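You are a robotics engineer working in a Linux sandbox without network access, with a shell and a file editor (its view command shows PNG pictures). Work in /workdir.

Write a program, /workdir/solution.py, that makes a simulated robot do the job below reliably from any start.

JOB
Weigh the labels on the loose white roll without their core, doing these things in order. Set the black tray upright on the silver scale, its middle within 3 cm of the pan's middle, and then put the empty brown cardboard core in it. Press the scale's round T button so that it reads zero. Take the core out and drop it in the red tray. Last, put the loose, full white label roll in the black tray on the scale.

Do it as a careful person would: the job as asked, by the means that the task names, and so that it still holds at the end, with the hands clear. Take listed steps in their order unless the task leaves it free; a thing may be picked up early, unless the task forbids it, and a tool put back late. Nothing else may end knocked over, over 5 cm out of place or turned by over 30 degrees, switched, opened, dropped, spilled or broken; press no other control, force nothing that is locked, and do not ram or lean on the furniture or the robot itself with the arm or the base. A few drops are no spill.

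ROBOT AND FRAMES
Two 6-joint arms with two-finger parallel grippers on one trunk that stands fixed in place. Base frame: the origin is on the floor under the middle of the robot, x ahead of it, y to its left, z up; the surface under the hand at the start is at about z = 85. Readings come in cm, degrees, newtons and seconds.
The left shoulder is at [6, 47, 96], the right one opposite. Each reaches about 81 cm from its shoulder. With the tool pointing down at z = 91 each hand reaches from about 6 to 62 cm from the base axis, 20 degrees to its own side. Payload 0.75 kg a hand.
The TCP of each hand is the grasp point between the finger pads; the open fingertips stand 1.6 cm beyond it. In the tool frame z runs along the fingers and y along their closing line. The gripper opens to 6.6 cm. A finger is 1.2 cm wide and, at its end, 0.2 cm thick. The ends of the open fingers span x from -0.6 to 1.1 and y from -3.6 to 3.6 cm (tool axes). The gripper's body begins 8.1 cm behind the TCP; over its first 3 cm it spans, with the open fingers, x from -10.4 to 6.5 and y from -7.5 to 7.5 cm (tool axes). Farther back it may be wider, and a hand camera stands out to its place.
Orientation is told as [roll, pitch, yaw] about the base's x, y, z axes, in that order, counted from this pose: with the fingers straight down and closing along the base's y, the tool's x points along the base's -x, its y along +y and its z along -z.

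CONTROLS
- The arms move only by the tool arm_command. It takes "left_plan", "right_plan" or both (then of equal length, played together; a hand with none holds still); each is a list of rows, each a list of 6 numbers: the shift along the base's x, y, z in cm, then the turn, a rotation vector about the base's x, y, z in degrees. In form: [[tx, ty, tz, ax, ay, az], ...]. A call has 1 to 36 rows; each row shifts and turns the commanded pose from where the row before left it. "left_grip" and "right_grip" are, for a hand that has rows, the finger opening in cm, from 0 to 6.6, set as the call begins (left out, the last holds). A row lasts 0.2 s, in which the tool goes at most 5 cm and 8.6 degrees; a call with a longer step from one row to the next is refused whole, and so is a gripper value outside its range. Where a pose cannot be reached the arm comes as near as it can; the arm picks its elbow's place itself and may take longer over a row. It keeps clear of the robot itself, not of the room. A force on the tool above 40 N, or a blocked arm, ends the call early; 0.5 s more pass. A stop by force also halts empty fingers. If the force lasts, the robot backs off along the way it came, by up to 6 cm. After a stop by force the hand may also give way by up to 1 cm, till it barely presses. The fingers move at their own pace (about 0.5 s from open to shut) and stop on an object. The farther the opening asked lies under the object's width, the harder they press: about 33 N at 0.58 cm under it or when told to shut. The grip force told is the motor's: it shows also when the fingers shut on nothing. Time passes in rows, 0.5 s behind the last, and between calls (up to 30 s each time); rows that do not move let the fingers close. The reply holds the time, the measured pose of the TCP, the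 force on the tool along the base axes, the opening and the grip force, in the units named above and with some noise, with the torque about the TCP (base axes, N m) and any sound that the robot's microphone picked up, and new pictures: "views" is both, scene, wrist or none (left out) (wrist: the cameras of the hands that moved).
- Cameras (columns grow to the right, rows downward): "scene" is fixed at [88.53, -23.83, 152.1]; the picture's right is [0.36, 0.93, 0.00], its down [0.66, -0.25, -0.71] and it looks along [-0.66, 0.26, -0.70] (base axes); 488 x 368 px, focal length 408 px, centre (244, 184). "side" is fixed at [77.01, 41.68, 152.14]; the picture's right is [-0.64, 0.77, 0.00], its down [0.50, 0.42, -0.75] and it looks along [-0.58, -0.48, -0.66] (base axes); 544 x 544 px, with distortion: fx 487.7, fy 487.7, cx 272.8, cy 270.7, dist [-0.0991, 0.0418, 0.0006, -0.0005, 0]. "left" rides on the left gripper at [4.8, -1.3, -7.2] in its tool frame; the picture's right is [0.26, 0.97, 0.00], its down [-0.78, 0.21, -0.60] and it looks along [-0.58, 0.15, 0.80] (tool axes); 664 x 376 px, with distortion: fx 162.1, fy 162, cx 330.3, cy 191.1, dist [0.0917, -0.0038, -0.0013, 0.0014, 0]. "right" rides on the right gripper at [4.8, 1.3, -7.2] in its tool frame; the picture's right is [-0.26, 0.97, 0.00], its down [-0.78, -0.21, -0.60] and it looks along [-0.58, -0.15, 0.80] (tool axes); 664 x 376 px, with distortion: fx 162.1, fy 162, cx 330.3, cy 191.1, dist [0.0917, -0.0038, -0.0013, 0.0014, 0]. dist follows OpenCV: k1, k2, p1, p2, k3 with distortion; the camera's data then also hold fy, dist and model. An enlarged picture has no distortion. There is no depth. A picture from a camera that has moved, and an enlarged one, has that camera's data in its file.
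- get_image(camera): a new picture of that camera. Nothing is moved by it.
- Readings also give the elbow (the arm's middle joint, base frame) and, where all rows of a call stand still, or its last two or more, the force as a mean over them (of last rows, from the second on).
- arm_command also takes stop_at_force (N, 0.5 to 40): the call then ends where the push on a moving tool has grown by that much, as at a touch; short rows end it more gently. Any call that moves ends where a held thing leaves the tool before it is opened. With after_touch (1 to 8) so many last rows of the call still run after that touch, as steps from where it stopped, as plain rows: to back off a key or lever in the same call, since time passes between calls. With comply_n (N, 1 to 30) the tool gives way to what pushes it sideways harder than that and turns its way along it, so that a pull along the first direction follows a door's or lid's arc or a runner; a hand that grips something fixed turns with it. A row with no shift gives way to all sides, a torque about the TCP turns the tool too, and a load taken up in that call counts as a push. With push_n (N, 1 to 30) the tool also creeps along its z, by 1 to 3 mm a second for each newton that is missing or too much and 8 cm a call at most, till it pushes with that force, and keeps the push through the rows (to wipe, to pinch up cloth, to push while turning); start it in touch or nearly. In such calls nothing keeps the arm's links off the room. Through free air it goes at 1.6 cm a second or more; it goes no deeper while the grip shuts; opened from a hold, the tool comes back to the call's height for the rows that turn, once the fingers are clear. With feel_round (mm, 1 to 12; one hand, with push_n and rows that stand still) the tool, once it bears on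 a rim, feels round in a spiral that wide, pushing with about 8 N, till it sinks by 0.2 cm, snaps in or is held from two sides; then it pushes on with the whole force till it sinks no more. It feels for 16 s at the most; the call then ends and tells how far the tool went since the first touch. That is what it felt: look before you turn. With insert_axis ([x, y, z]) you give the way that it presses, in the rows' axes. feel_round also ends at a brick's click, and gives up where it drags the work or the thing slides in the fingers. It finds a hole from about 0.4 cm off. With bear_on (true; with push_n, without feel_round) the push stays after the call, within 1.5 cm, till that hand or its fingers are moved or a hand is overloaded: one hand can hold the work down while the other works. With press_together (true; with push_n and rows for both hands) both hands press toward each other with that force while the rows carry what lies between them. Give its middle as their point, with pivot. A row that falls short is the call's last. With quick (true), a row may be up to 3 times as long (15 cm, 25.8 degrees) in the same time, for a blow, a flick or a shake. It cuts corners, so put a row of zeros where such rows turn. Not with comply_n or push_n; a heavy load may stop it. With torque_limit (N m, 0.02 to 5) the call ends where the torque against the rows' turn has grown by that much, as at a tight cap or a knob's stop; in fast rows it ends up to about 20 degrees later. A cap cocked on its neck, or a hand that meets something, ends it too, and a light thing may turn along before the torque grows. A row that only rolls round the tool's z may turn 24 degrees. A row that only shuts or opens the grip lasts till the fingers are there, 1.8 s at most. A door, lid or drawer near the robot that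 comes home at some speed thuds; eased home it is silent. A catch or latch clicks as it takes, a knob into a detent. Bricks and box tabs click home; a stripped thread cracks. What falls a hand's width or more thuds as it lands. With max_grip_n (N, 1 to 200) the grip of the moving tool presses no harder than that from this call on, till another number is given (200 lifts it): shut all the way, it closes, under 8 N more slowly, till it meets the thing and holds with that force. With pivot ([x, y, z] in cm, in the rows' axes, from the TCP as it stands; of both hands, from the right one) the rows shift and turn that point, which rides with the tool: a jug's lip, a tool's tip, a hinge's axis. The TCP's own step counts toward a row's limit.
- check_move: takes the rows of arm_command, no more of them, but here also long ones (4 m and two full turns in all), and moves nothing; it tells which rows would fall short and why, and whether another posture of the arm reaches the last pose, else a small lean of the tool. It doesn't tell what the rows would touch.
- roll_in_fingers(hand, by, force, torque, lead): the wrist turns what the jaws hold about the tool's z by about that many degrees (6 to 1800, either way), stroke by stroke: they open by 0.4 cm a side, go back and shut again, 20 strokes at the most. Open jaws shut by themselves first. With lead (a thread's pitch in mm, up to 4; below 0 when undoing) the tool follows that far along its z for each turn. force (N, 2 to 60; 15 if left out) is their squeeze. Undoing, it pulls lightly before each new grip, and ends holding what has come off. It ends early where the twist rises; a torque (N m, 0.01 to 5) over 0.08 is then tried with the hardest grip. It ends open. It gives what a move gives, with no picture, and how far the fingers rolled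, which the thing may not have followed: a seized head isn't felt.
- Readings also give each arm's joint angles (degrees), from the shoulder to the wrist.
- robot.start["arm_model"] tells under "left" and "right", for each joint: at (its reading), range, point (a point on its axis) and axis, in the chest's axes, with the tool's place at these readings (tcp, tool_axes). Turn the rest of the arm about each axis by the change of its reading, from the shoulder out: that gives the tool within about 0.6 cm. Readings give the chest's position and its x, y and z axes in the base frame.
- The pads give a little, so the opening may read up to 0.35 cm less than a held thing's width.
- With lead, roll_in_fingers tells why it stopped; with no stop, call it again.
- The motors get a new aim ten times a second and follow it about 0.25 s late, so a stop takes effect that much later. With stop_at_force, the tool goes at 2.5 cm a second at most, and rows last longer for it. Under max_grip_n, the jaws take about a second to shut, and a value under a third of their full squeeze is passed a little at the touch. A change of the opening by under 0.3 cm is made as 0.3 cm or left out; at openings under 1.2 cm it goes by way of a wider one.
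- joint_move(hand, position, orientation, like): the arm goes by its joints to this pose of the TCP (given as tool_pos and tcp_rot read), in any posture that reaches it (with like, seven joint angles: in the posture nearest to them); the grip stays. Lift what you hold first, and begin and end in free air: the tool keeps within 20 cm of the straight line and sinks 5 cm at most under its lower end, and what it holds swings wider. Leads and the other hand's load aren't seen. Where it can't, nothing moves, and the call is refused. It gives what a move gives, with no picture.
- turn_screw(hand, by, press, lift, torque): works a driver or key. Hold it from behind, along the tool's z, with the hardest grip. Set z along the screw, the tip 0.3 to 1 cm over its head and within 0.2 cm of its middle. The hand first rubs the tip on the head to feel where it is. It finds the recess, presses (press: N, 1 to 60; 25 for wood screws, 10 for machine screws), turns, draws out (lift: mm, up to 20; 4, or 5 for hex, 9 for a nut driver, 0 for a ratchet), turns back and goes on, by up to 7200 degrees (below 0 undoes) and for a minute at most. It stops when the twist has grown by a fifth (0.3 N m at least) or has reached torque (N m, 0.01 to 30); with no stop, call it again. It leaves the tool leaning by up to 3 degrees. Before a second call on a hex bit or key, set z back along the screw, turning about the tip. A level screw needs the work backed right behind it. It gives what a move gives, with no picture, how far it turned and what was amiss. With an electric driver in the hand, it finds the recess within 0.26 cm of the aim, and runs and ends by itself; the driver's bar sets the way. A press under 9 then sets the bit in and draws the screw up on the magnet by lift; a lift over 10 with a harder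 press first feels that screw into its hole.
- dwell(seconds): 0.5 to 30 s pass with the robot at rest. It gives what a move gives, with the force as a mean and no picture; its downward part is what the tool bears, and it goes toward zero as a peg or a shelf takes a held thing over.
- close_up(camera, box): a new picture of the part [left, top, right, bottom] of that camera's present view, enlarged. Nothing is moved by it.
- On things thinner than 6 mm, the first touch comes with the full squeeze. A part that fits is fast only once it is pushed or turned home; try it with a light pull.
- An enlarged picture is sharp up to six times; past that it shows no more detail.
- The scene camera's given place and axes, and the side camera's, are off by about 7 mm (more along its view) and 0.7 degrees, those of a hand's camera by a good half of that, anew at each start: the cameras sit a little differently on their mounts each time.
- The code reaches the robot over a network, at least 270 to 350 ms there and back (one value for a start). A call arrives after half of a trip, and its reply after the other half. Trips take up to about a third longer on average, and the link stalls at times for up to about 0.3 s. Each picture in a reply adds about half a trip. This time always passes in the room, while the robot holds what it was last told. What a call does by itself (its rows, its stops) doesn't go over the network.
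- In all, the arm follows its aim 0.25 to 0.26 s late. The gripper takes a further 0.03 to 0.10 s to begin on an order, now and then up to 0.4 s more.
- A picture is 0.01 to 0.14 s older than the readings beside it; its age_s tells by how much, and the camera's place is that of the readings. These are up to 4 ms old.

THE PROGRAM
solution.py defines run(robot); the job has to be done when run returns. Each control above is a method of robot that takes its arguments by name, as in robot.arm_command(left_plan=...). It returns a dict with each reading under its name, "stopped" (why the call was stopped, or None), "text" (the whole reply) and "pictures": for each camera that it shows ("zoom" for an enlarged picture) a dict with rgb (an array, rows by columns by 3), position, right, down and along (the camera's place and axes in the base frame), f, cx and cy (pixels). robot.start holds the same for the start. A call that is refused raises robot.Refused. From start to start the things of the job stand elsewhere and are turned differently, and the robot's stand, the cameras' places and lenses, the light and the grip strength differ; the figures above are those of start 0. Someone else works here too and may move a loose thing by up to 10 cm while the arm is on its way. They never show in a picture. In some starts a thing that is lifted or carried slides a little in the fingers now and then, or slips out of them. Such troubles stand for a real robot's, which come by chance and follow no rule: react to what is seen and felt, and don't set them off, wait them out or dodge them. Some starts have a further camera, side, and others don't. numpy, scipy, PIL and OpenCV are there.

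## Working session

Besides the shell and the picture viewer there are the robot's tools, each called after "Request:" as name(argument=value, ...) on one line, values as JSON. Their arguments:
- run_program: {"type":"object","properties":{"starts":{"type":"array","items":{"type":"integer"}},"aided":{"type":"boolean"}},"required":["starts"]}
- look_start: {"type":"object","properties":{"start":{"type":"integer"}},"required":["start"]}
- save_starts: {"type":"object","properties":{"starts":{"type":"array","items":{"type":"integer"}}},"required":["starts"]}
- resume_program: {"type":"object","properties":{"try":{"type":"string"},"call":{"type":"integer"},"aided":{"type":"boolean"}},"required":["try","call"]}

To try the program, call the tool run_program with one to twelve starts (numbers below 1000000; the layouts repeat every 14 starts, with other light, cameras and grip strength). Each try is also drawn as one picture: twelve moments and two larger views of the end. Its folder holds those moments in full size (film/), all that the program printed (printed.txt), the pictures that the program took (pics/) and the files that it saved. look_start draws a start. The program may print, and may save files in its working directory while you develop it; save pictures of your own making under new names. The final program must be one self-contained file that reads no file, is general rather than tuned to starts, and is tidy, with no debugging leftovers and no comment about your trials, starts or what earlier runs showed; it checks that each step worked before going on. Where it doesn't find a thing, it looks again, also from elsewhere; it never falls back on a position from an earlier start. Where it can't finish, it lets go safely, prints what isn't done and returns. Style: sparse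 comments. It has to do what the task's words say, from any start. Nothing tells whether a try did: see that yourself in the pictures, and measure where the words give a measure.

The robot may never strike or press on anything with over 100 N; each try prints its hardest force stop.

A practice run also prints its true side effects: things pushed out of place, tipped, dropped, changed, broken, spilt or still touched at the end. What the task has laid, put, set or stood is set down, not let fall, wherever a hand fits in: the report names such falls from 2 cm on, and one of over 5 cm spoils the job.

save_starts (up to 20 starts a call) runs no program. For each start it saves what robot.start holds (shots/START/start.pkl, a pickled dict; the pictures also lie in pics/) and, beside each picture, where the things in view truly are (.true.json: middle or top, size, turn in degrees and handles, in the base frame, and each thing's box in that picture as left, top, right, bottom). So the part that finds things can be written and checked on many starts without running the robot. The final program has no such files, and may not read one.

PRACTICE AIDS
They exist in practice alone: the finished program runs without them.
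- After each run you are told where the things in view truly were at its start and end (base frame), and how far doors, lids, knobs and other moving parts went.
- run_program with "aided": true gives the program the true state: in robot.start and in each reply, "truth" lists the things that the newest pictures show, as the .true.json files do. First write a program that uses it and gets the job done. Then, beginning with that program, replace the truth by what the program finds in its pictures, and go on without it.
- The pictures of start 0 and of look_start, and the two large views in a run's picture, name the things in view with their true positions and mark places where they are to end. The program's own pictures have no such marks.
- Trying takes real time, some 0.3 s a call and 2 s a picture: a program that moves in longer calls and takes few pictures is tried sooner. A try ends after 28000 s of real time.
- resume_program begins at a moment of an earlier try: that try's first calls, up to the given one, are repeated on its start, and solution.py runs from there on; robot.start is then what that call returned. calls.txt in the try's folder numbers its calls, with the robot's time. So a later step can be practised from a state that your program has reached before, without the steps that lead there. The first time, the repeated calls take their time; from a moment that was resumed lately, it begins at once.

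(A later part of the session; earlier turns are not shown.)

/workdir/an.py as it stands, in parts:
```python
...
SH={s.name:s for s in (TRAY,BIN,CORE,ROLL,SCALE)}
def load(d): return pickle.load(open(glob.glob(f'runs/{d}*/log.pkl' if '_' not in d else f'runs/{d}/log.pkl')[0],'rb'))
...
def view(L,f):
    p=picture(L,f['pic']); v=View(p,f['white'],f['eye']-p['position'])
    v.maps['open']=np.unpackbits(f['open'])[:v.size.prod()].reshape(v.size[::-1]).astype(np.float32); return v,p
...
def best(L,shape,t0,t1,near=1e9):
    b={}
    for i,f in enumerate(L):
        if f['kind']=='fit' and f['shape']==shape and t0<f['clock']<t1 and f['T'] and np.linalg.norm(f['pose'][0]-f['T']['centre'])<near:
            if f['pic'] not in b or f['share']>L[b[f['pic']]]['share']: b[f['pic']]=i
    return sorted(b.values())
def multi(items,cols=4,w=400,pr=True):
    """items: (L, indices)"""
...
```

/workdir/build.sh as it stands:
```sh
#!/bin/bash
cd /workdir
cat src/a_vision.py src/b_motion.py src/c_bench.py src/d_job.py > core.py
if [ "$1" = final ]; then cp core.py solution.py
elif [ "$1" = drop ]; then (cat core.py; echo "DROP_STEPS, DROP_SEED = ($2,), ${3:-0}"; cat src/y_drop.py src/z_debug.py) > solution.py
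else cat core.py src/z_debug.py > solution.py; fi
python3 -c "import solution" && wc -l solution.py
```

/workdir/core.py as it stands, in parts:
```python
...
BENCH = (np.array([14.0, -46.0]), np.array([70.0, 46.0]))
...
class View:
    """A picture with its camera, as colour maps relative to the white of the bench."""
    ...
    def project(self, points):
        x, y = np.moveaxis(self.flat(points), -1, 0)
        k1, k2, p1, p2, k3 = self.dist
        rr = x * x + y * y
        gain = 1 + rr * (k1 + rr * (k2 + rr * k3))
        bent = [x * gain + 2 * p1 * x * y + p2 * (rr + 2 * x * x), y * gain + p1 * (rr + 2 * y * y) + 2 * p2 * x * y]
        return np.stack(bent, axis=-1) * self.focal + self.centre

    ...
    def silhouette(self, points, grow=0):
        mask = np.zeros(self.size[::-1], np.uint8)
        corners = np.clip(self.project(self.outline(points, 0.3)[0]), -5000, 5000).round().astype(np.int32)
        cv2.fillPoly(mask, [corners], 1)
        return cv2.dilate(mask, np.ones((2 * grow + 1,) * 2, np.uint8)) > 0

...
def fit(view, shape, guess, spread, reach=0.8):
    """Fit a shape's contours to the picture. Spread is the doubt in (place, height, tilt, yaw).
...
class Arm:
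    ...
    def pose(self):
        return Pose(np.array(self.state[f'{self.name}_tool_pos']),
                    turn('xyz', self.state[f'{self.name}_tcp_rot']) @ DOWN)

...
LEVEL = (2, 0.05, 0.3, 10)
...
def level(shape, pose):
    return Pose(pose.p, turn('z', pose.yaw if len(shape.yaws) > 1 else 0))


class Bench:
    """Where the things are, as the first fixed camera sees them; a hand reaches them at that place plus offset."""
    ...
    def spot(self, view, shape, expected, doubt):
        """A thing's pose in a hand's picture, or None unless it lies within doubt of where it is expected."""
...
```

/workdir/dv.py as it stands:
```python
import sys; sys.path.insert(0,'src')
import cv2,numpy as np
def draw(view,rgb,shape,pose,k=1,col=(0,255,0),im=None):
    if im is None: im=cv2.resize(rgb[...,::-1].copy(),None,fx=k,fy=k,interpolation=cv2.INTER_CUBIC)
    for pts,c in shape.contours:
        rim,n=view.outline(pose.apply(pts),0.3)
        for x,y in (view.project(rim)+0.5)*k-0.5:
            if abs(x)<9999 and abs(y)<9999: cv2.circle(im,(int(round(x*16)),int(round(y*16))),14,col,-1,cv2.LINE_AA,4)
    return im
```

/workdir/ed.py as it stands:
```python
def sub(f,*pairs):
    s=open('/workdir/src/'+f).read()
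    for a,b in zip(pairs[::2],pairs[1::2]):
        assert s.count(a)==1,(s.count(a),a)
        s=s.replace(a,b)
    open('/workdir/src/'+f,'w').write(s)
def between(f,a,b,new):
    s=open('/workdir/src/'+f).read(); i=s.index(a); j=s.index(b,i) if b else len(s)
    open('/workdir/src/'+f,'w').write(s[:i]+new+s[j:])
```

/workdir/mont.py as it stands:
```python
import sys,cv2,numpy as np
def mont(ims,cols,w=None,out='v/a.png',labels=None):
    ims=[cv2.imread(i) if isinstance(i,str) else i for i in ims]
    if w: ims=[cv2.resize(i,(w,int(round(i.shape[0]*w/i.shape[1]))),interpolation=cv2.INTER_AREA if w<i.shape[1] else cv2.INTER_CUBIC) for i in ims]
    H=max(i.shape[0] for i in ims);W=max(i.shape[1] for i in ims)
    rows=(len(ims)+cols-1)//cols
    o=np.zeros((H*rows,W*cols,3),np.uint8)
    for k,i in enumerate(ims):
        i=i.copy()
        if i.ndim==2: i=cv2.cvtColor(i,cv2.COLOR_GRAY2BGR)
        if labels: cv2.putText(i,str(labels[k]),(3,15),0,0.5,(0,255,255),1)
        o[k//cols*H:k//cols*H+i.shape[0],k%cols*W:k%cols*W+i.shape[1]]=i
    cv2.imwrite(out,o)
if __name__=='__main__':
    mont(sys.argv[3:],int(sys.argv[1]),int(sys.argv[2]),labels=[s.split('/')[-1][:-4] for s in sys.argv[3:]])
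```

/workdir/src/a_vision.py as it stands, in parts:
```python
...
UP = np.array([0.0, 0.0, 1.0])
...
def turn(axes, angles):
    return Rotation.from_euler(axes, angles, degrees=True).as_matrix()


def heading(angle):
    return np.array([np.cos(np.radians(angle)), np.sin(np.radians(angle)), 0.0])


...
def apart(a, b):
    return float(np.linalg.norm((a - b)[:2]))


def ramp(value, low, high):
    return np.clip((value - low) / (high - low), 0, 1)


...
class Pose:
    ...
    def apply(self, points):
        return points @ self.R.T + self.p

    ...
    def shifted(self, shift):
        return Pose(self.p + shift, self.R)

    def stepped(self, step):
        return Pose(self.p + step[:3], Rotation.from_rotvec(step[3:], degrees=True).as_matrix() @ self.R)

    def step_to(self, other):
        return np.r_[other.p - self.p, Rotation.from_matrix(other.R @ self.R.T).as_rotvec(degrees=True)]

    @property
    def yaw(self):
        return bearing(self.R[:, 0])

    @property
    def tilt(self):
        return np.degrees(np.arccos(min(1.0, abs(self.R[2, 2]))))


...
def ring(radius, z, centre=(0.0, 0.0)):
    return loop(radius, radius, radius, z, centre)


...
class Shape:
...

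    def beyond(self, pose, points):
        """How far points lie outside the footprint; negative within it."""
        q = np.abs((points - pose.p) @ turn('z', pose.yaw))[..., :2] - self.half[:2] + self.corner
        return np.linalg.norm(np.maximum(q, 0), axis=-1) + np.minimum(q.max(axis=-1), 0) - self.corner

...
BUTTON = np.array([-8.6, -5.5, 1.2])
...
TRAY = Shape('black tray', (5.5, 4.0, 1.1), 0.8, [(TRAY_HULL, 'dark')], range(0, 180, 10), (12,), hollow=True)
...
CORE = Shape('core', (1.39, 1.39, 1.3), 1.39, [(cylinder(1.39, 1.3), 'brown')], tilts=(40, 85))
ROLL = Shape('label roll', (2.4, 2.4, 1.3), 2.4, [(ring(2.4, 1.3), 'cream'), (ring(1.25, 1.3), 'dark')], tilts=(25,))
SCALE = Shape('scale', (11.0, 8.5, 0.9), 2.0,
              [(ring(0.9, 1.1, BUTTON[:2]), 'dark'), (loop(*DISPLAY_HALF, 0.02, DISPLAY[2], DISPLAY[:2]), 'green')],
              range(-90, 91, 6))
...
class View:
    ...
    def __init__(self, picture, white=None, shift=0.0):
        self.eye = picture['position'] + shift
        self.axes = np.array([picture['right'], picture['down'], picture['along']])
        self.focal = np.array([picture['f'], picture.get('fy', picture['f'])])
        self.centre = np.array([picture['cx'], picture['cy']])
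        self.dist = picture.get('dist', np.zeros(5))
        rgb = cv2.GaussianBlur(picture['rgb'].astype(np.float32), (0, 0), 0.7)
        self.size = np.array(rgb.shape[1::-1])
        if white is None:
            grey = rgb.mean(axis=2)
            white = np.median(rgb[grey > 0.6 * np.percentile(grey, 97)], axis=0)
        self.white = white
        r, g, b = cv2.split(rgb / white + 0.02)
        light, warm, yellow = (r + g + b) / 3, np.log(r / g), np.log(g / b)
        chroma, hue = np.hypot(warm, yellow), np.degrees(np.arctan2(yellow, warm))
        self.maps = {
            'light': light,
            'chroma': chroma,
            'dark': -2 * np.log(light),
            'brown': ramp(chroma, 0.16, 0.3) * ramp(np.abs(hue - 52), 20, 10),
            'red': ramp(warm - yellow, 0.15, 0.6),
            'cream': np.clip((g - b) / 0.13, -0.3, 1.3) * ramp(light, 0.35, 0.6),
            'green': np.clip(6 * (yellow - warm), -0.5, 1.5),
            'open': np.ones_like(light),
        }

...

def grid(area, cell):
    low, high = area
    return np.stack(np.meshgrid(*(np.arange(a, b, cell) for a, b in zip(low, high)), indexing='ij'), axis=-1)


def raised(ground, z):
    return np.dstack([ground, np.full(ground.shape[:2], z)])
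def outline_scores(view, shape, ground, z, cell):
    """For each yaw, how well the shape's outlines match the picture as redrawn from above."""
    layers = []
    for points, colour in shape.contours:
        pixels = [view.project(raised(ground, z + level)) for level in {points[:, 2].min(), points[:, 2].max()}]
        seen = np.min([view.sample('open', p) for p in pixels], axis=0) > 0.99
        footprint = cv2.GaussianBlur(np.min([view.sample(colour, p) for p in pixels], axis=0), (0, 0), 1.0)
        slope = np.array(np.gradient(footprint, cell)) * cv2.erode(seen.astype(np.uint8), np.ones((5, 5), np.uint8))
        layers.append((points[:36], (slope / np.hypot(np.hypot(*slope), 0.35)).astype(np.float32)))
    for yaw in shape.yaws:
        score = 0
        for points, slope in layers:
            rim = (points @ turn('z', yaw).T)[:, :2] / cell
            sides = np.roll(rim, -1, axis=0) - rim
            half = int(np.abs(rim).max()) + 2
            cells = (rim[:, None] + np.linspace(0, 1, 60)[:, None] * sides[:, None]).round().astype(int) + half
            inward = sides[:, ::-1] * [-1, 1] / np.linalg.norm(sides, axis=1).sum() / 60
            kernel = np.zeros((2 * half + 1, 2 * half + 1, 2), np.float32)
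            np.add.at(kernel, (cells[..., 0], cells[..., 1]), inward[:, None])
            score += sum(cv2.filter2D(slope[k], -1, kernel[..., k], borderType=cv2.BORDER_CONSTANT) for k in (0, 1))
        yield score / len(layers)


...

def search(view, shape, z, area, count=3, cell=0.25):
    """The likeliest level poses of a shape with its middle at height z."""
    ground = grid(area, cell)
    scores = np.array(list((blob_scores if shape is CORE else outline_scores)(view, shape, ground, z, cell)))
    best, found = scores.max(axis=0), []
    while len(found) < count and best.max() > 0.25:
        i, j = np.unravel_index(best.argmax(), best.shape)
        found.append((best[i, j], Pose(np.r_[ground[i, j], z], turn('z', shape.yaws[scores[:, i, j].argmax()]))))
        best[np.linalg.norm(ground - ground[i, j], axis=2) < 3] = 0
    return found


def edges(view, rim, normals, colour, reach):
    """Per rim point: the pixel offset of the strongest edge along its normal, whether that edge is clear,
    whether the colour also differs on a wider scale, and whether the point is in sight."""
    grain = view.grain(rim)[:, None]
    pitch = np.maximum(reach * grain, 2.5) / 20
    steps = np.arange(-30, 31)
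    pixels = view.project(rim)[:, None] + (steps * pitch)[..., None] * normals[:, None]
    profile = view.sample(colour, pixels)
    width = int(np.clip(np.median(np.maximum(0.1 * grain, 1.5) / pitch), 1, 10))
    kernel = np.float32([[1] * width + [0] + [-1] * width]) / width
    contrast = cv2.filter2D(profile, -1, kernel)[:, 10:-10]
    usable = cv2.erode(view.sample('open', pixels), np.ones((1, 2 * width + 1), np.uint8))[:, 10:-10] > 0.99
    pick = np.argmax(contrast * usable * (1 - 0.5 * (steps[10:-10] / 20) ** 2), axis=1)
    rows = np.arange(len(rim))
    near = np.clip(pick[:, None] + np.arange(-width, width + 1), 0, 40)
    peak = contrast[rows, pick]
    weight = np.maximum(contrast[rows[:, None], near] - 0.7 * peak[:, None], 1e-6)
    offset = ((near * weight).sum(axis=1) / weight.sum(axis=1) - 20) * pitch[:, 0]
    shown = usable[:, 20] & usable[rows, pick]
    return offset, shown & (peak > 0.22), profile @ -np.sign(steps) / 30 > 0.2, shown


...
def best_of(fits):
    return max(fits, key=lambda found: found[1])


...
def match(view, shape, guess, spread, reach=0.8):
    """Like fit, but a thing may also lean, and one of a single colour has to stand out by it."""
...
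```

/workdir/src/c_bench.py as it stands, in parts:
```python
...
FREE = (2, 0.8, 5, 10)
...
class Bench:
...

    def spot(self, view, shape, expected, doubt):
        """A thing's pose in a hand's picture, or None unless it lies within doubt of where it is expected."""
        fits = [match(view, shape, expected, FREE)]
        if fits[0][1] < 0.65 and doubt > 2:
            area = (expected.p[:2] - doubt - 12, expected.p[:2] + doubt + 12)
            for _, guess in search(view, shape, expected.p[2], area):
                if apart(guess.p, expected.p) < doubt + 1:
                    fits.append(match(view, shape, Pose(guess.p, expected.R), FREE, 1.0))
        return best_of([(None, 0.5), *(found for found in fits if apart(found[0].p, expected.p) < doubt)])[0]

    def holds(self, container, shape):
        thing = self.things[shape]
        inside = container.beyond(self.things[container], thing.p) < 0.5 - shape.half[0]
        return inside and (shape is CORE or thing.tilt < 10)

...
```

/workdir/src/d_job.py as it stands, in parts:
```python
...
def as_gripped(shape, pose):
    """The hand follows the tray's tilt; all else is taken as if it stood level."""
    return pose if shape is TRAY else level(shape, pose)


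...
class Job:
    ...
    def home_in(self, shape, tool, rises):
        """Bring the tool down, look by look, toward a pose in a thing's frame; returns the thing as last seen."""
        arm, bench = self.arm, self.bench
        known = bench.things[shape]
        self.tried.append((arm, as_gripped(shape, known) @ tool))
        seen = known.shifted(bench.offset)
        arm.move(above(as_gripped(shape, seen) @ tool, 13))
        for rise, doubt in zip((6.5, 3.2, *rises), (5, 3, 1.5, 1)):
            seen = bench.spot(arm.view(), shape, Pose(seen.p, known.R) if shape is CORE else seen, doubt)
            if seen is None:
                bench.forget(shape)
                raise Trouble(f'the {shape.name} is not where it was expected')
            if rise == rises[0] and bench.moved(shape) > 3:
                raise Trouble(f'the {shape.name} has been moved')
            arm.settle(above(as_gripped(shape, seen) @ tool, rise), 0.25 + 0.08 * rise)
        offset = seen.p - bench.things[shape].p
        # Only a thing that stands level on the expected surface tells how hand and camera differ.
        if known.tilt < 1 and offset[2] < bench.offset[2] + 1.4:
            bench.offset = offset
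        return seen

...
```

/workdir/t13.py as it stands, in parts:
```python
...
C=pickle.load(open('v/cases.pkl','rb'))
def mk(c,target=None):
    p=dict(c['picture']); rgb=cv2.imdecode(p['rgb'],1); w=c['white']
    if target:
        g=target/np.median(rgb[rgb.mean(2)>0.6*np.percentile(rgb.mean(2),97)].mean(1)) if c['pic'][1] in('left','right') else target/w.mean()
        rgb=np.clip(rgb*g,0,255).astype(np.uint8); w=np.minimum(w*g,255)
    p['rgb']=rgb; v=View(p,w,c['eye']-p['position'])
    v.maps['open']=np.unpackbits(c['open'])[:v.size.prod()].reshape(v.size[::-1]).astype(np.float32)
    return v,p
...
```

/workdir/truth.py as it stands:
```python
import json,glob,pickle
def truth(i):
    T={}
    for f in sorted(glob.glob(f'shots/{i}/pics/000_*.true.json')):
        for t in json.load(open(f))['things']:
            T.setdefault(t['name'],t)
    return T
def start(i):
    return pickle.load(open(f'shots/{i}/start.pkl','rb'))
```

View /workdir/v/a.png

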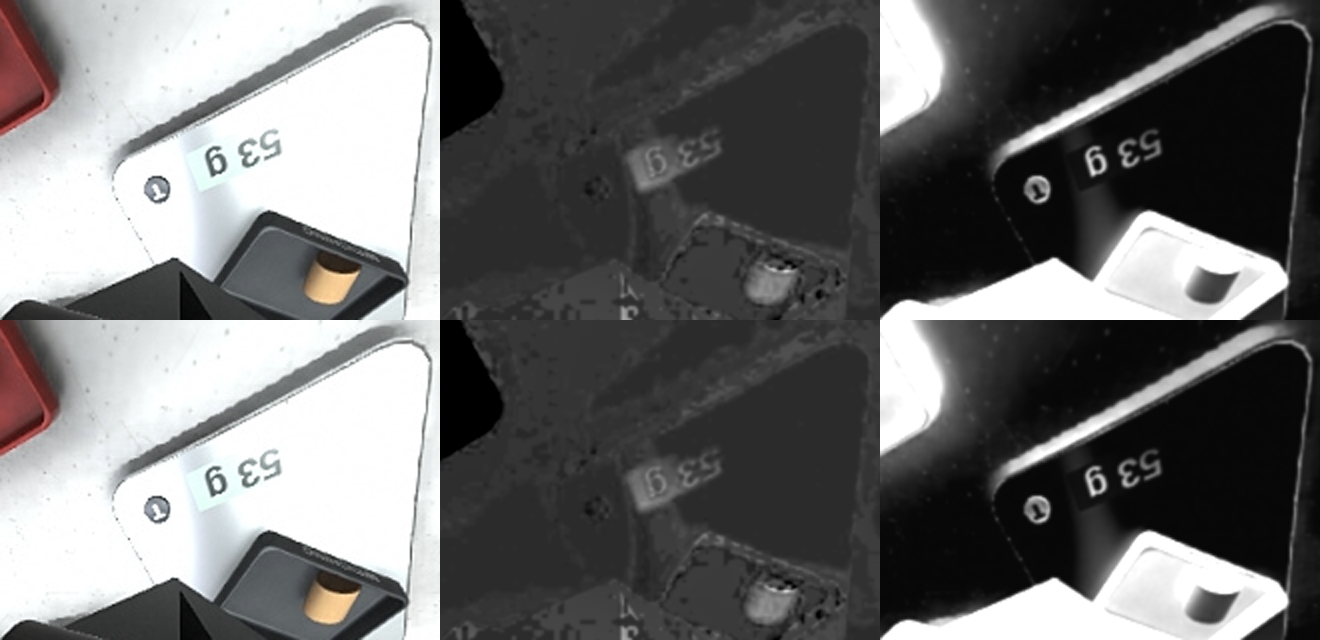

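```bash
cd /workdir; python3 - <<'E'
from ed import *
sub('a_vision.py',"(ring(2.4, 1.3), 'cream')","(ring(2.4, 1.3), 'paper')",
"""        self.maps = {
            'light': light,
            'chroma': chroma,
""","""        cream, glare = np.clip((g - b) / 0.13, -0.3, 1.3) * ramp(light, 0.35, 0.6), ramp(rgb[..., 1], 235, 254)
        self.maps = {
            'light': light,
""",
"""            'cream': np.clip((g - b) / 0.13, -0.3, 1.3) * ramp(light, 0.35, 0.6),
""","""            'cream': cream,
            'paper': np.maximum(cream, glare) + 1.5 * light,
""")
E
grep -n "chroma'" src/*.py; ./build.sh
cat > t15.py <<'E'
from t13 import *
B=Bench.__new__(Bench)
def two(a):
    k,target,off=a; c=C[k]; v,_=mk(c,target); sh=SH[c['shape']]; rng=np.random.default_rng(k)
    P=level(sh,Pose(*c['pose'])); d=heading(rng.uniform(0,360))*off+UP*rng.normal()*0.5*(off>1)
    s=B.spot(v,sh,Pose(P.p+d,turn('z',rng.normal()*3*(len(sh.yaws)>1))@P.R),5 if off>1 else 1.5)
    ref=BUTTON if sh is SCALE else np.zeros(3)
    return np.nan if s is None else np.linalg.norm(s.apply(ref)-Pose(*c['pose']).apply(ref))
if __name__=='__main__':
    with Pool(2) as P:
      for n in sys.argv[1].split(','):
        K=[k for k,c in enumerate(C) if c['shape']==n and c['pic'][1] in('left','right') and c['share']>0.45 and (c['T'].get('tilt') or 0)<3 and (n=='core' or Pose(*c['pose']).tilt<8)]
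        for far in (True,False):
          Q=[k for k in K if (C[k]['eye'][2]-C[k]['pose'][0][2]>15)==far]; Q=Q[::max(1,len(Q)//30)]
          for t in (0,250,280):
            R=np.array(P.map(two,[(k,t,2.5 if far else 0.5) for k in Q]))
            print(n,'far' if far else 'near',t,len(Q),'lost',np.isnan(R).sum(),'err',np.nanpercentile(R,[50,90,100]))
E
time python3 t15.py "label roll,scale"
```

```text
1015 solution.py
label roll far 0 46 lost 0 err [0.22 0.67 1.49]
label roll far 250 46 lost 0 err [0.55 1.23 2.44]
label roll far 280 46 lost 0 err [0.68 1.31 2.38]
label roll near 0 33 lost 0 err [0.09 0.14 0.25]
label roll near 250 33 lost 0 err [0.2  0.44 0.5 ]
label roll near 280 33 lost 2 err [0.29 0.58 0.65]
scale far 0 18 lost 5 err [0.09 0.19 0.4 ]
scale far 250 18 lost 8 err [0.25 0.55 1.33]
scale far 280 18 lost 14 err [0.48 0.87 0.91]
scale near 0 36 lost 12 err [0.11 0.41 0.55]
scale near 250 36 lost 12 err [0.12 0.45 0.48]
scale near 280 36 lost 14 err [0.16 0.78 1.08]
real	0m50.799s
user	1m26.573s
sys	0m5.925s
```

```bash
cd /workdir; python3 - <<'E'
from ed import *
sub('a_vision.py','''    def beyond(self, pose, points):''','''    def mark(self, pose):
        """The middle of the first contour: the point of a thing that a picture fixes best."""
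        return pose.apply(self.contours[0][0].mean(axis=0))

    def beyond(self, pose, points):''')
between('c_bench.py','    def spot(','    def holds(','''    def spot(self, view, shape, expected, doubt):
        """A thing's pose in a hand's picture, or None unless it lies within doubt of where it is expected."""
        fits, mark = [match(view, shape, expected, FREE)], shape.mark(expected)
        if fits[0][1] < 0.65 and doubt > 2:
            area = (mark[:2] - doubt - 16, mark[:2] + doubt + 16)
            for _, guess in search(view, shape, expected.p[2], area):
                if apart(shape.mark(guess), mark) < doubt + 1:
                    fits.append(match(view, shape, expected.shifted(shape.mark(guess) - mark), FREE, 1.0))
        # Glare can wash out one of two contours.
        least = 0.5 if len(shape.contours) == 1 else 0.4
        return best_of([(None, least), *(found for found in fits if apart(shape.mark(found[0]), mark) < doubt)])[0]

''')
sub('d_job.py','''    """The hand follows the tray's tilt; all else is taken as if it stood level."""
    return pose if shape is TRAY else level(shape, pose)''','''    """Round things are taken as if they stood level; with the others the hand follows the tilt."""
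    return level(shape, pose) if shape in (CORE, ROLL) else pose''',
"offset = seen.p - bench.things[shape].p","offset = shape.mark(seen) - shape.mark(bench.things[shape])")
E
./build.sh; sed -i 's/P=level(sh,Pose(\*c\[.pose.\]));/P=as_gripped(sh,Pose(*c["pose"]));/; s/,turn(.z.,rng.normal()\*3\*(len(sh.yaws)>1))@P.R)/,P.R)/' t15.py; python3 t15.py "scale"; sed -i 's/best.max() > 0.25/best.max() > 0.15/' src/a_vision.py; ./build.sh;  python3 t15.py "scale"
```

```text
1021 solution.py
scale far 0 18 lost 0 err [0.13 0.36 0.62]
scale far 250 18 lost 1 err [0.39 0.82 1.22]
scale far 280 18 lost 12 err [0.61 0.76 0.77]
scale near 0 36 lost 0 err [0.04 0.15 0.33]
scale near 250 36 lost 0 err [0.09 0.42 0.71]
scale near 280 36 lost 0 err [0.12 0.55 1.1 ]
1021 solution.py
scale far 0 18 lost 0 err [0.13 0.36 0.62]
scale far 250 18 lost 1 err [0.39 0.82 1.22]
scale far 280 18 lost 12 err [0.61 0.76 0.77]
scale near 0 36 lost 0 err [0.04 0.15 0.33]
scale near 250 36 lost 0 err [0.09 0.42 0.71]
scale near 280 36 lost 0 err [0.12 0.55 1.1 ]
```

```bash
cd /workdir; cat > t16.py <<'E'
from t15 import *
K=[k for k,c in enumerate(C) if c['shape']=='scale' and c['pic'][1] in('left','right') and c['share']>0.45 and c['eye'][2]-c['pose'][0][2]>15]
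ims=[]
for k in K[:8]:
    c=C[k]; v,p=mk(c,280); P=Pose(*c['pose']); m=SCALE.mark(P)
    S=search(v,SCALE,P.p[2],(m[:2]-21,m[:2]+21))
    print(k,[(round(float(s),2),round(apart(SCALE.mark(g),m),1)) for s,g in S], round(match(v,SCALE,P,FREE)[1],2))
    cc=v.project(m).astype(int); ims.append(p['rgb'][max(cc[1]-60,0):,cc[0]-90:cc[0]+60][:120,:,::-1])
cv2.imwrite('v/a.png',cv2.resize(np.vstack([np.hstack(ims[:4]),np.hstack(ims[4:])]),None,fx=2,fy=2))
E
python3 t16.py
```

```text
25 [(0.59, 16.8), (0.58, 12.1), (0.58, 12.1)] 0.46
65 [(0.58, 17.3), (0.55, 21.6), (0.54, 19.0)] 0.49
66 [(0.65, 0.1), (0.62, 18.7), (0.6, 17.8)] 0.67
111 [(0.56, 13.9), (0.53, 16.9), (0.51, 15.8)] 0.38
158 [(0.59, 14.0), (0.59, 18.9), (0.58, 16.8)] 0.56
204 [(0.57, 24.7), (0.56, 0.1), (0.55, 20.0)] 0.47
248 [(0.53, 20.4), (0.53, 13.3), (0.52, 16.5)] 0.42
249 [(0.59, 10.8), (0.59, 17.0), (0.59, 13.0)] 0.48
```

View /workdir/v/a.png

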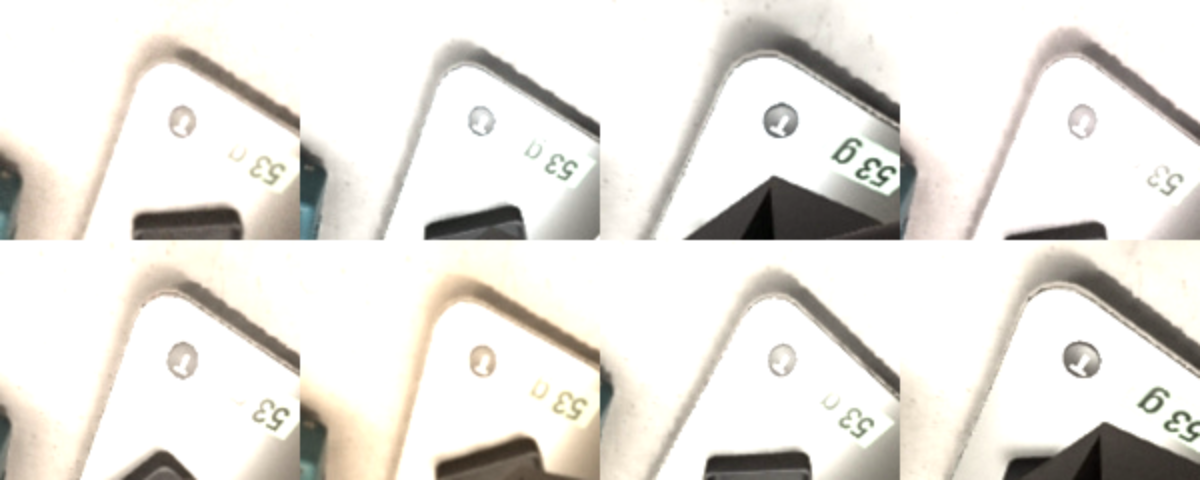

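```bash
cd /workdir; python3 - <<'E'
from ed import *
sub('a_vision.py','''    def mark(self, pose):
        """The middle of the first contour: the point of a thing that a picture fixes best."""
        return pose.apply(self.contours[0][0].mean(axis=0))
''','''    @property
    def mark(self):
        """Below the middle of the first contour: the point of a thing that a picture fixes best."""
        return self.contours[0][0].mean(axis=0) * [1, 1, 0]
''',
"rim = (points @ turn('z', yaw).T)[:, :2] / cell","rim = ((points - shape.mark) @ turn('z', yaw).T)[:, :2] / cell",
'''def grid(area, cell):
    low, high = area
    return np.stack(np.meshgrid(*(np.arange(a, b, cell) for a, b in zip(low, high)), indexing='ij'), axis=-1)


''','')
between('a_vision.py','def search(','def edges(','''def search(view, shape, z, area, count=3, cell=0.25):
    """The likeliest level poses of a shape with its mark in an area and at height z."""
    low, high = area
    ground = np.stack(np.meshgrid(*(np.arange(a - 8, b + 8, cell) for a, b in zip(low, high)), indexing='ij'), axis=-1)
    scores = np.array(list((blob_scores if shape is CORE else outline_scores)(view, shape, ground, z, cell)))
    best, found = scores.max(axis=0) * np.all((low < ground) & (ground < high), axis=2), []
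    while len(found) < count and best.max() > 0.25:
        i, j = np.unravel_index(best.argmax(), best.shape)
        axes = turn('z', shape.yaws[scores[:, i, j].argmax()])
        found.append((best[i, j], Pose(np.r_[ground[i, j], z] - axes @ shape.mark, axes)))
        best[np.linalg.norm(ground - ground[i, j], axis=2) < 3] = 0
    return found


''')
between('c_bench.py','    def spot(','    def holds(','''    def spot(self, view, shape, expected, doubt):
        """A thing's pose in a hand's picture, or None unless it lies within doubt of where it is expected."""
        fits, mark = [match(view, shape, expected, FREE)], expected.apply(shape.mark)
        if fits[0][1] < 0.65 and doubt > 2:
            for _, guess in search(view, shape, mark[2], (mark[:2] - doubt, mark[:2] + doubt)):
                fits.append(match(view, shape, expected.shifted(guess.apply(shape.mark) - mark), FREE, 1.0))
        near = [(pose, share) for pose, share in fits if apart(pose.apply(shape.mark), mark) < doubt]
        # Glare can wash out one of two contours.
        return best_of([(None, 0.5 if len(shape.contours) == 1 else 0.4), *near])[0]

''')
sub('d_job.py',"offset = shape.mark(seen) - shape.mark(bench.things[shape])","offset = seen.apply(shape.mark) - bench.things[shape].apply(shape.mark)")
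E
./build.sh; time python3 t15.py "scale,label roll,core,black tray"
```

```text
1017 solution.py
scale far 0 18 lost 0 err [0.15 0.4  0.62]
scale far 250 18 lost 0 err [0.39 0.81 1.23]
scale far 280 18 lost 1 err [0.46 1.62 1.99]
scale near 0 36 lost 0 err [0.04 0.15 0.33]
scale near 250 36 lost 0 err [0.09 0.42 0.71]
scale near 280 36 lost 0 err [0.12 0.55 1.1 ]
label roll far 0 46 lost 0 err [0.22 0.67 1.49]
label roll far 250 46 lost 0 err [0.55 1.23 2.44]
label roll far 280 46 lost 0 err [0.68 1.31 2.38]
label roll near 0 33 lost 0 err [0.09 0.14 0.25]
label roll near 250 33 lost 0 err [0.2  0.44 0.5 ]
label roll near 280 33 lost 0 err [0.29 0.6  0.65]
core far 0 31 lost 1 err [0.16 0.38 0.74]
core far 250 31 lost 0 err [0.26 0.71 0.8 ]
core far 280 31 lost 1 err [0.44 1.43 2.29]
core near 0 31 lost 0 err [0.01 0.15 0.8 ]
core near 250 31 lost 0 err [0.06 0.24 0.93]
core near 280 31 lost 1 err [0.14 0.5  1.28]
black tray far 0 18 lost 0 err [0.65 1.19 1.21]
black tray far 250 18 lost 0 err [0.68 1.19 1.21]
black tray far 280 18 lost 0 err [0.73 1.2  1.55]
black tray near 0 44 lost 0 err [0.01 0.4  1.02]
black tray near 250 44 lost 0 err [0.02 0.35 1.03]
black tray near 280 44 lost 0 err [0.04 0.36 1.03]
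real	2m20.086s
user	3m24.047s
sys	0m13.365s
```

```bash
cd /workdir; head -14 runs/013_start10/printed.txt | cut -c1-150; python3 - <<'E'
from an import *
L=load('013_start10')
a=best(L,'black tray',44,135)
print(len(a))
multi([(L,a[:20])],5,320)
E
```

```text
Next: set the black tray on the scale
  plan black tray left az -45 lean 21 twist -5 tilt 0 off [0. 0. 0.] t 7.0
Trouble: the black tray is not where it was expected
Next: set the black tray on the scale
  plan black tray left az -47 lean 21 twist -3 tilt 0 off [0. 0. 0.] t 28.3
  FORCED DROP black tray scale 1.4 t 63.2
Trouble: forced drop
Next: set the black tray on the scale
  plan black tray right az -0 lean 35 twist 20 tilt 0 off [ 0.63 -0.86 -0.34] t 69.1
Trouble: the black tray is not where it was expected
Next: set the black tray on the scale
  plan black tray right az 42 lean 35 twist -22 tilt 0 off [ 0.63 -0.86 -0.34] t 100.7
Trouble: stopped in row 14 (right hand): the force on the tool passed its limit at 40 N (the readings are from after the stop); the commanded pose is 
Next: set the black tray on the scale
21
77 t45 pick/H/spot/match left black tray 0.86 [ 0.23 -0.33 -0.33] tilt 1
83 t49 pick/spot/match left black tray 0.92 [ 0.22 -0.24 -0.33] tilt 1
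125 t69 S/find/unmoved scene black tray 0.00 [-8.7  19.93 -2.4 ] tilt 0
126 t69 S/find/unmoved side black tray 0.00 [-8.7  19.93 -2.4 ] tilt 0
130 t69 S/match/best_of zoom black tray 0.74 [-2.02  0.78 -2.4 ] tilt 11
139 t69 S/match/best_of zoom black tray 0.57 [ 13.18 -18.28  -2.4 ] tilt 11
148 t69 S/match zoom black tray 0.63 [ 14.99 -31.9   -2.39] tilt 0
151 t69 S/match/best_of zoom black tray 0.65 [ 15.47 -21.3   -2.4 ] tilt 15
162 t69 S/match/best_of zoom black tray 0.66 [ 15.54 -15.99  -2.4 ] tilt 10
170 t69 S/match zoom black tray 0.38 [17.24 15.08 -2.4 ] tilt 0
186 t69 S/match/best_of zoom black tray 0.46 [ 16.46 -13.64  -2.4 ] tilt 10
332 t98 pick/H/spot/match/best_of right black tray 0.32 [ 18.49 -31.37  -1.02] tilt 18
366 t101 S/match/best_of zoom black tray 0.79 [-2.    0.76 -2.4 ] tilt 11
375 t101 S/match/best_of zoom black tray 0.57 [ 13.17 -18.28  -2.4 ] tilt 11
384 t101 S/match zoom black tray 0.63 [ 14.99 -31.9   -2.39] tilt 0
387 t101 S/match/best_of zoom black tray 0.60 [ 15.46 -21.72  -2.4 ] tilt 9
398 t101 S/match/best_of zoom black tray 0.62 [ 15.58 -15.98  -2.4 ] tilt 10
408 t101 S/match/best_of zoom black tray 0.38 [17.53 14.85 -2.4 ] tilt 6
422 t101 S/match/best_of zoom black tray 0.45 [ 16.45 -13.64  -2.4 ] tilt 10
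576 t131 pick/H/spot/match right black tray 0.70 [ 0.33  0.54 -0.15] tilt 3
```

View /workdir/v/a.png

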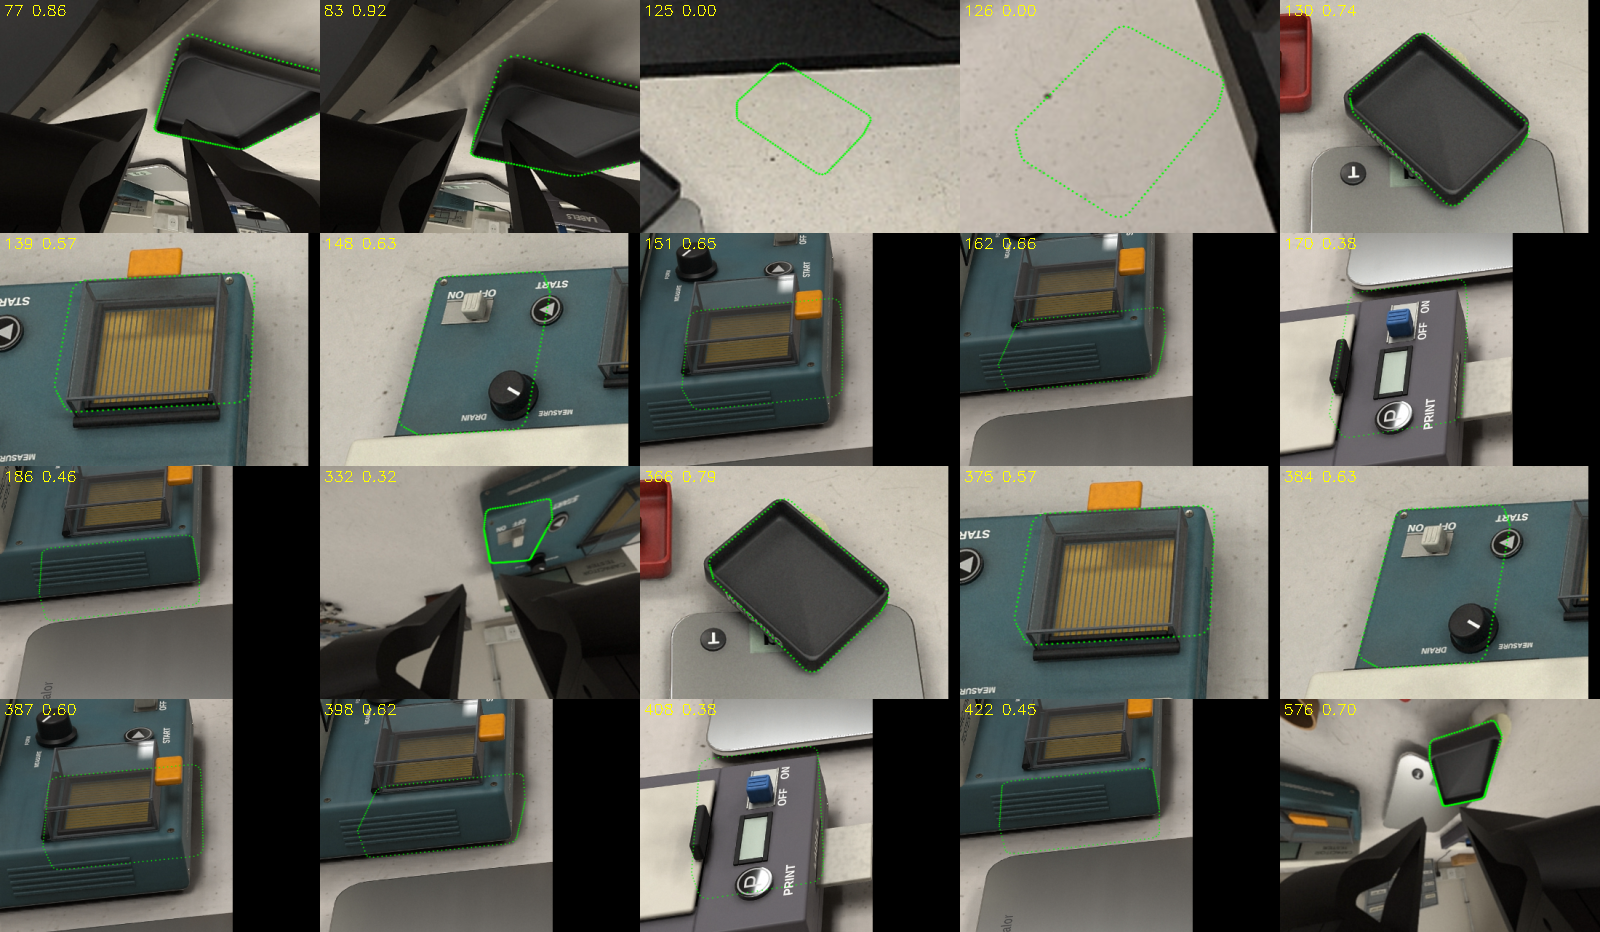

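```bash
cd /workdir; cat > t17.py <<'E'
from an import *
def feats(v,rgb,P):
    x=cv2.GaussianBlur(rgb.astype(np.float32),(0,0),0.7); r,g,b=cv2.split(x/v.white+0.02); warm,yel=np.log(r/g),np.log(g/b); ch=np.hypot(warm,yel); light=v.maps['light']
    inner,near,far=(v.silhouette(P.apply(TRAY.body*k))&(v.maps['open']>0) for k in (0.85,1.2,1.6))
    o=[]
    for m in (v.maps['dark'], ramp(light,0.7,0.4)*ramp(ch,0.3,0.15), ramp(light,0.7,0.4)*ramp(warm,-0.25,-0.1), v.maps['dark']*ramp(warm,-0.3,-0.1)):
        o+=[m[inner].mean()-m[far&~near].mean()]
    return o+[np.median(light[inner]),np.median(warm[inner]),np.median(yel[inner])]
G={}
for d in sorted(glob.glob('runs/01*/log.pkl')):
    L=pickle.load(open(d,'rb')); b={}
    for i,f in enumerate(L):
        if f['kind']=='fit' and f['shape']=='black tray' and f['T'] and f['share']>0.4:
            if f['pic'] not in b or f['share']>L[b[f['pic']]]['share']: b[f['pic']]=i
    for i in b.values():
        f=L[i]; v,p=view(L,f); P=Pose(*f['pose']); good=apart(P.p,np.array(f['T']['centre']))<5
        G.setdefault(('wrist' if f['pic'][1] in('left','right') else 'fixed',good),[]).append(feats(v,p['rgb'],P)+[f['share']])
from truth import *
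for i in range(60):
    s=start(i); c=np.array(truth(i)['weighing tray']['centre'])
    for cam in('scene','side'):
        v=View(s['pictures'][cam])
        for sc,g in search(v,TRAY,86.1,BENCH,4):
            P,sh=fit(v,TRAY,g,LEVEL)
            if sh>0.3: G.setdefault(('shots',apart(P.p,c)<5),[]).append(feats(v,s['pictures'][cam]['rgb'],P)+[sh])
print('dark, black1, black2, black3, light, warm, yel, share')
for k,R in G.items():
    print(k,len(R)); print(np.nanpercentile(R,[0,3,50] if k[1] else [50,97,100],axis=0))
E
python3 t17.py 2>/dev/null
```

```text
dark, black1, black2, black3, light, warm, yel, share
('fixed', True) 294
[[ 1.01  0.4   0.47  1.01  0.21 -0.04 -0.07  0.4 ]
 [ 1.51  0.51  0.53  1.51  0.23 -0.03 -0.06  0.44]
 [ 2.03  0.87  0.88  2.04  0.31 -0.02 -0.03  0.68]]
('wrist', True) 167
[[ 0.19  0.3   0.3   0.21  0.15 -0.05 -0.06  0.46]
 [ 1.25  0.37  0.37  1.27  0.2  -0.04 -0.06  0.54]
 [ 2.12  0.81  0.8   2.13  0.38 -0.02 -0.04  0.77]]
('fixed', False) 82
[[ 0.96  0.33  0.36  0.94  0.46 -0.02 -0.03  0.54]
 [ 1.6   0.59  0.81  1.83  0.62  0.01  0.36  0.67]
 [ 1.6   0.61  0.86  1.92  0.62  0.02  0.36  0.67]]
('wrist', False) 2
[[ 1.05  0.21  0.22  0.74  0.55 -0.17 -0.07  0.5 ]
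 [ 1.65  0.55  0.55  1.63  0.57 -0.05 -0.05  0.55]
 [ 1.69  0.57  0.57  1.69  0.57 -0.04 -0.05  0.55]]
('shots', False) 323
[[1.32 0.11 0.57 1.23 0.4  0.03 0.04 0.5 ]
 [2.19 0.58 0.96 2.19 0.59 1.02 0.22 0.98]
 [2.4  0.68 0.99 2.4  0.8  1.04 0.36 1.  ]]
('shots', True) 125
[[ 1.55  0.62  0.6   1.55  0.22 -0.03 -0.06  0.3 ]
 [ 1.74  0.74  0.74  1.74  0.25 -0.03 -0.05  0.42]
 [ 2.52  0.99  0.98  2.52  0.29 -0.02 -0.04  0.68]]
```

```bash
cd /workdir; cat > t17.py <<'E'
from an import *
def feats(v,rgb,P):
    x=cv2.GaussianBlur(rgb.astype(np.float32),(0,0),0.7); r,g,b=cv2.split(x/v.white+0.02); warm,yel=np.log(r/g),np.log(g/b); ch=np.hypot(warm,yel); light=v.maps['light']
    inner,near,far=(v.silhouette(P.apply(TRAY.body*k))&(v.maps['open']>0) for k in (0.85,1.2,1.6))
    o=[]
    for m in (v.maps['dark']/2.5, ramp(light,0.7,0.4)*ramp(ch,0.3,0.15), ramp(light,0.8,0.5)*ramp(ch,0.2,0.1)):
        o+=[m[inner].mean()-m[far&~near].mean()]
        o+=[m[inner].mean()-ramp(light,0.7,0.4)[far&~near].mean()]
    return o
G={}; ims={}
def keep(k,v,rgb,P,sh,name):
    F=feats(v,rgb,P)+[sh]; G.setdefault(k,[]).append(F)
    im=draw(v,rgb,TRAY,P,1); px=v.project(P.apply(TRAY.body*1.7)); lo=np.maximum(px.min(0),0).astype(int); hi=px.max(0).astype(int)
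    ims.setdefault(k,[]).append((cv2.resize(im[lo[1]:hi[1],lo[0]:hi[0]],(200,150)),name))
for d in sorted(glob.glob('runs/01*/log.pkl')):
    L=pickle.load(open(d,'rb')); b={}
    for i,f in enumerate(L):
        if f['kind']=='fit' and f['shape']=='black tray' and f['T'] and f['share']>0.42 and 'unmoved' not in f['tag']:
            if f['pic'] not in b or f['share']>L[b[f['pic']]]['share']: b[f['pic']]=i
    for i in b.values():
        f=L[i]; v,p=view(L,f); P=Pose(*f['pose']); good=apart(P.p,np.array(f['T']['centre']))<5
        keep(('wrist' if f['pic'][1] in('left','right') else 'fixed',good),v,p['rgb'],P,f['share'],f'{d[5:16]} {i}')
from truth import *
for i in range(60):
    s=start(i); T=truth(i); c=np.array(T['weighing tray']['centre'])
    for cam in('scene','side'):
        v=View(s['pictures'][cam])
        for sc,g in search(v,TRAY,86.1,BENCH,4):
            P,sh=match(v,TRAY,g,LEVEL)
            if sh>0.35 and apart(P.p,np.array(T['reject tray']['centre']))>4: keep(('shots',apart(P.p,c)<5),v,s['pictures'][cam]['rgb'],P,sh,f'{i} {cam}')
pickle.dump((G,ims),open('v/g.pkl','wb'))
for k,R in G.items():
    print(k,len(R)); print(np.nanpercentile(R,[0,3,50] if k[1] else [50,97,100],axis=0))
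E
python3 t17.py 2>/dev/null
```

```text
('fixed', True) 103
[[0.48 0.55 0.49 0.47 0.44 0.48 0.46]
 [0.62 0.7  0.56 0.56 0.47 0.55 0.5 ]
 [0.91 0.94 0.92 0.9  0.87 0.91 0.76]]
('wrist', True) 167
[[0.08 0.38 0.3  0.29 0.18 0.34 0.46]
 [0.5  0.51 0.37 0.36 0.38 0.48 0.54]
 [0.85 0.85 0.81 0.79 0.84 0.87 0.77]]
('fixed', False) 71
[[ 0.38  0.35  0.29  0.03  0.25 -0.06  0.56]
 [ 0.64  0.62  0.58  0.35  0.5   0.52  0.67]
 [ 0.64  0.62  0.59  0.36  0.51  0.55  0.67]]
('wrist', False) 2
[[0.42 0.39 0.21 0.13 0.31 0.23 0.5 ]
 [0.66 0.65 0.55 0.54 0.71 0.73 0.55]
 [0.68 0.66 0.57 0.57 0.73 0.77 0.55]]
('shots', True) 127
[[0.63 0.77 0.73 0.73 0.69 0.73 0.38]
 [0.7  0.81 0.76 0.76 0.76 0.77 0.53]
 [1.01 1.01 0.99 0.98 0.99 0.99 0.72]]
('shots', False) 202
[[0.45 0.44 0.29 0.1  0.19 0.02 0.49]
 [0.68 0.67 0.67 0.55 0.58 0.68 0.64]
 [0.94 1.11 0.77 0.75 0.8  0.82 0.71]]
```

```bash
cd /workdir; python3 - <<'E'
from an import *
G,ims=pickle.load(open('v/g.pkl','rb'))
I=[];lab=[]
for k in [('fixed',False),('shots',False),('fixed',True),('wrist',True)]:
    R=np.array(G[k]); sc=R[:,-1]*ramp(R[:,3],0.15,0.55)
    o=np.argsort(-sc if not k[1] else R[:,3])
    o=o[::4][:8] if k==('fixed',False) else o[:8]
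    for j in o: I.append(ims[k][j][0]); lab.append(f'{R[j,3]:.2f} s{R[j,-1]:.2f} {ims[k][j][1][-11:]}')
mont(I,8,200,out='v/a.png',labels=lab)
E
```

```text
(no output)
```

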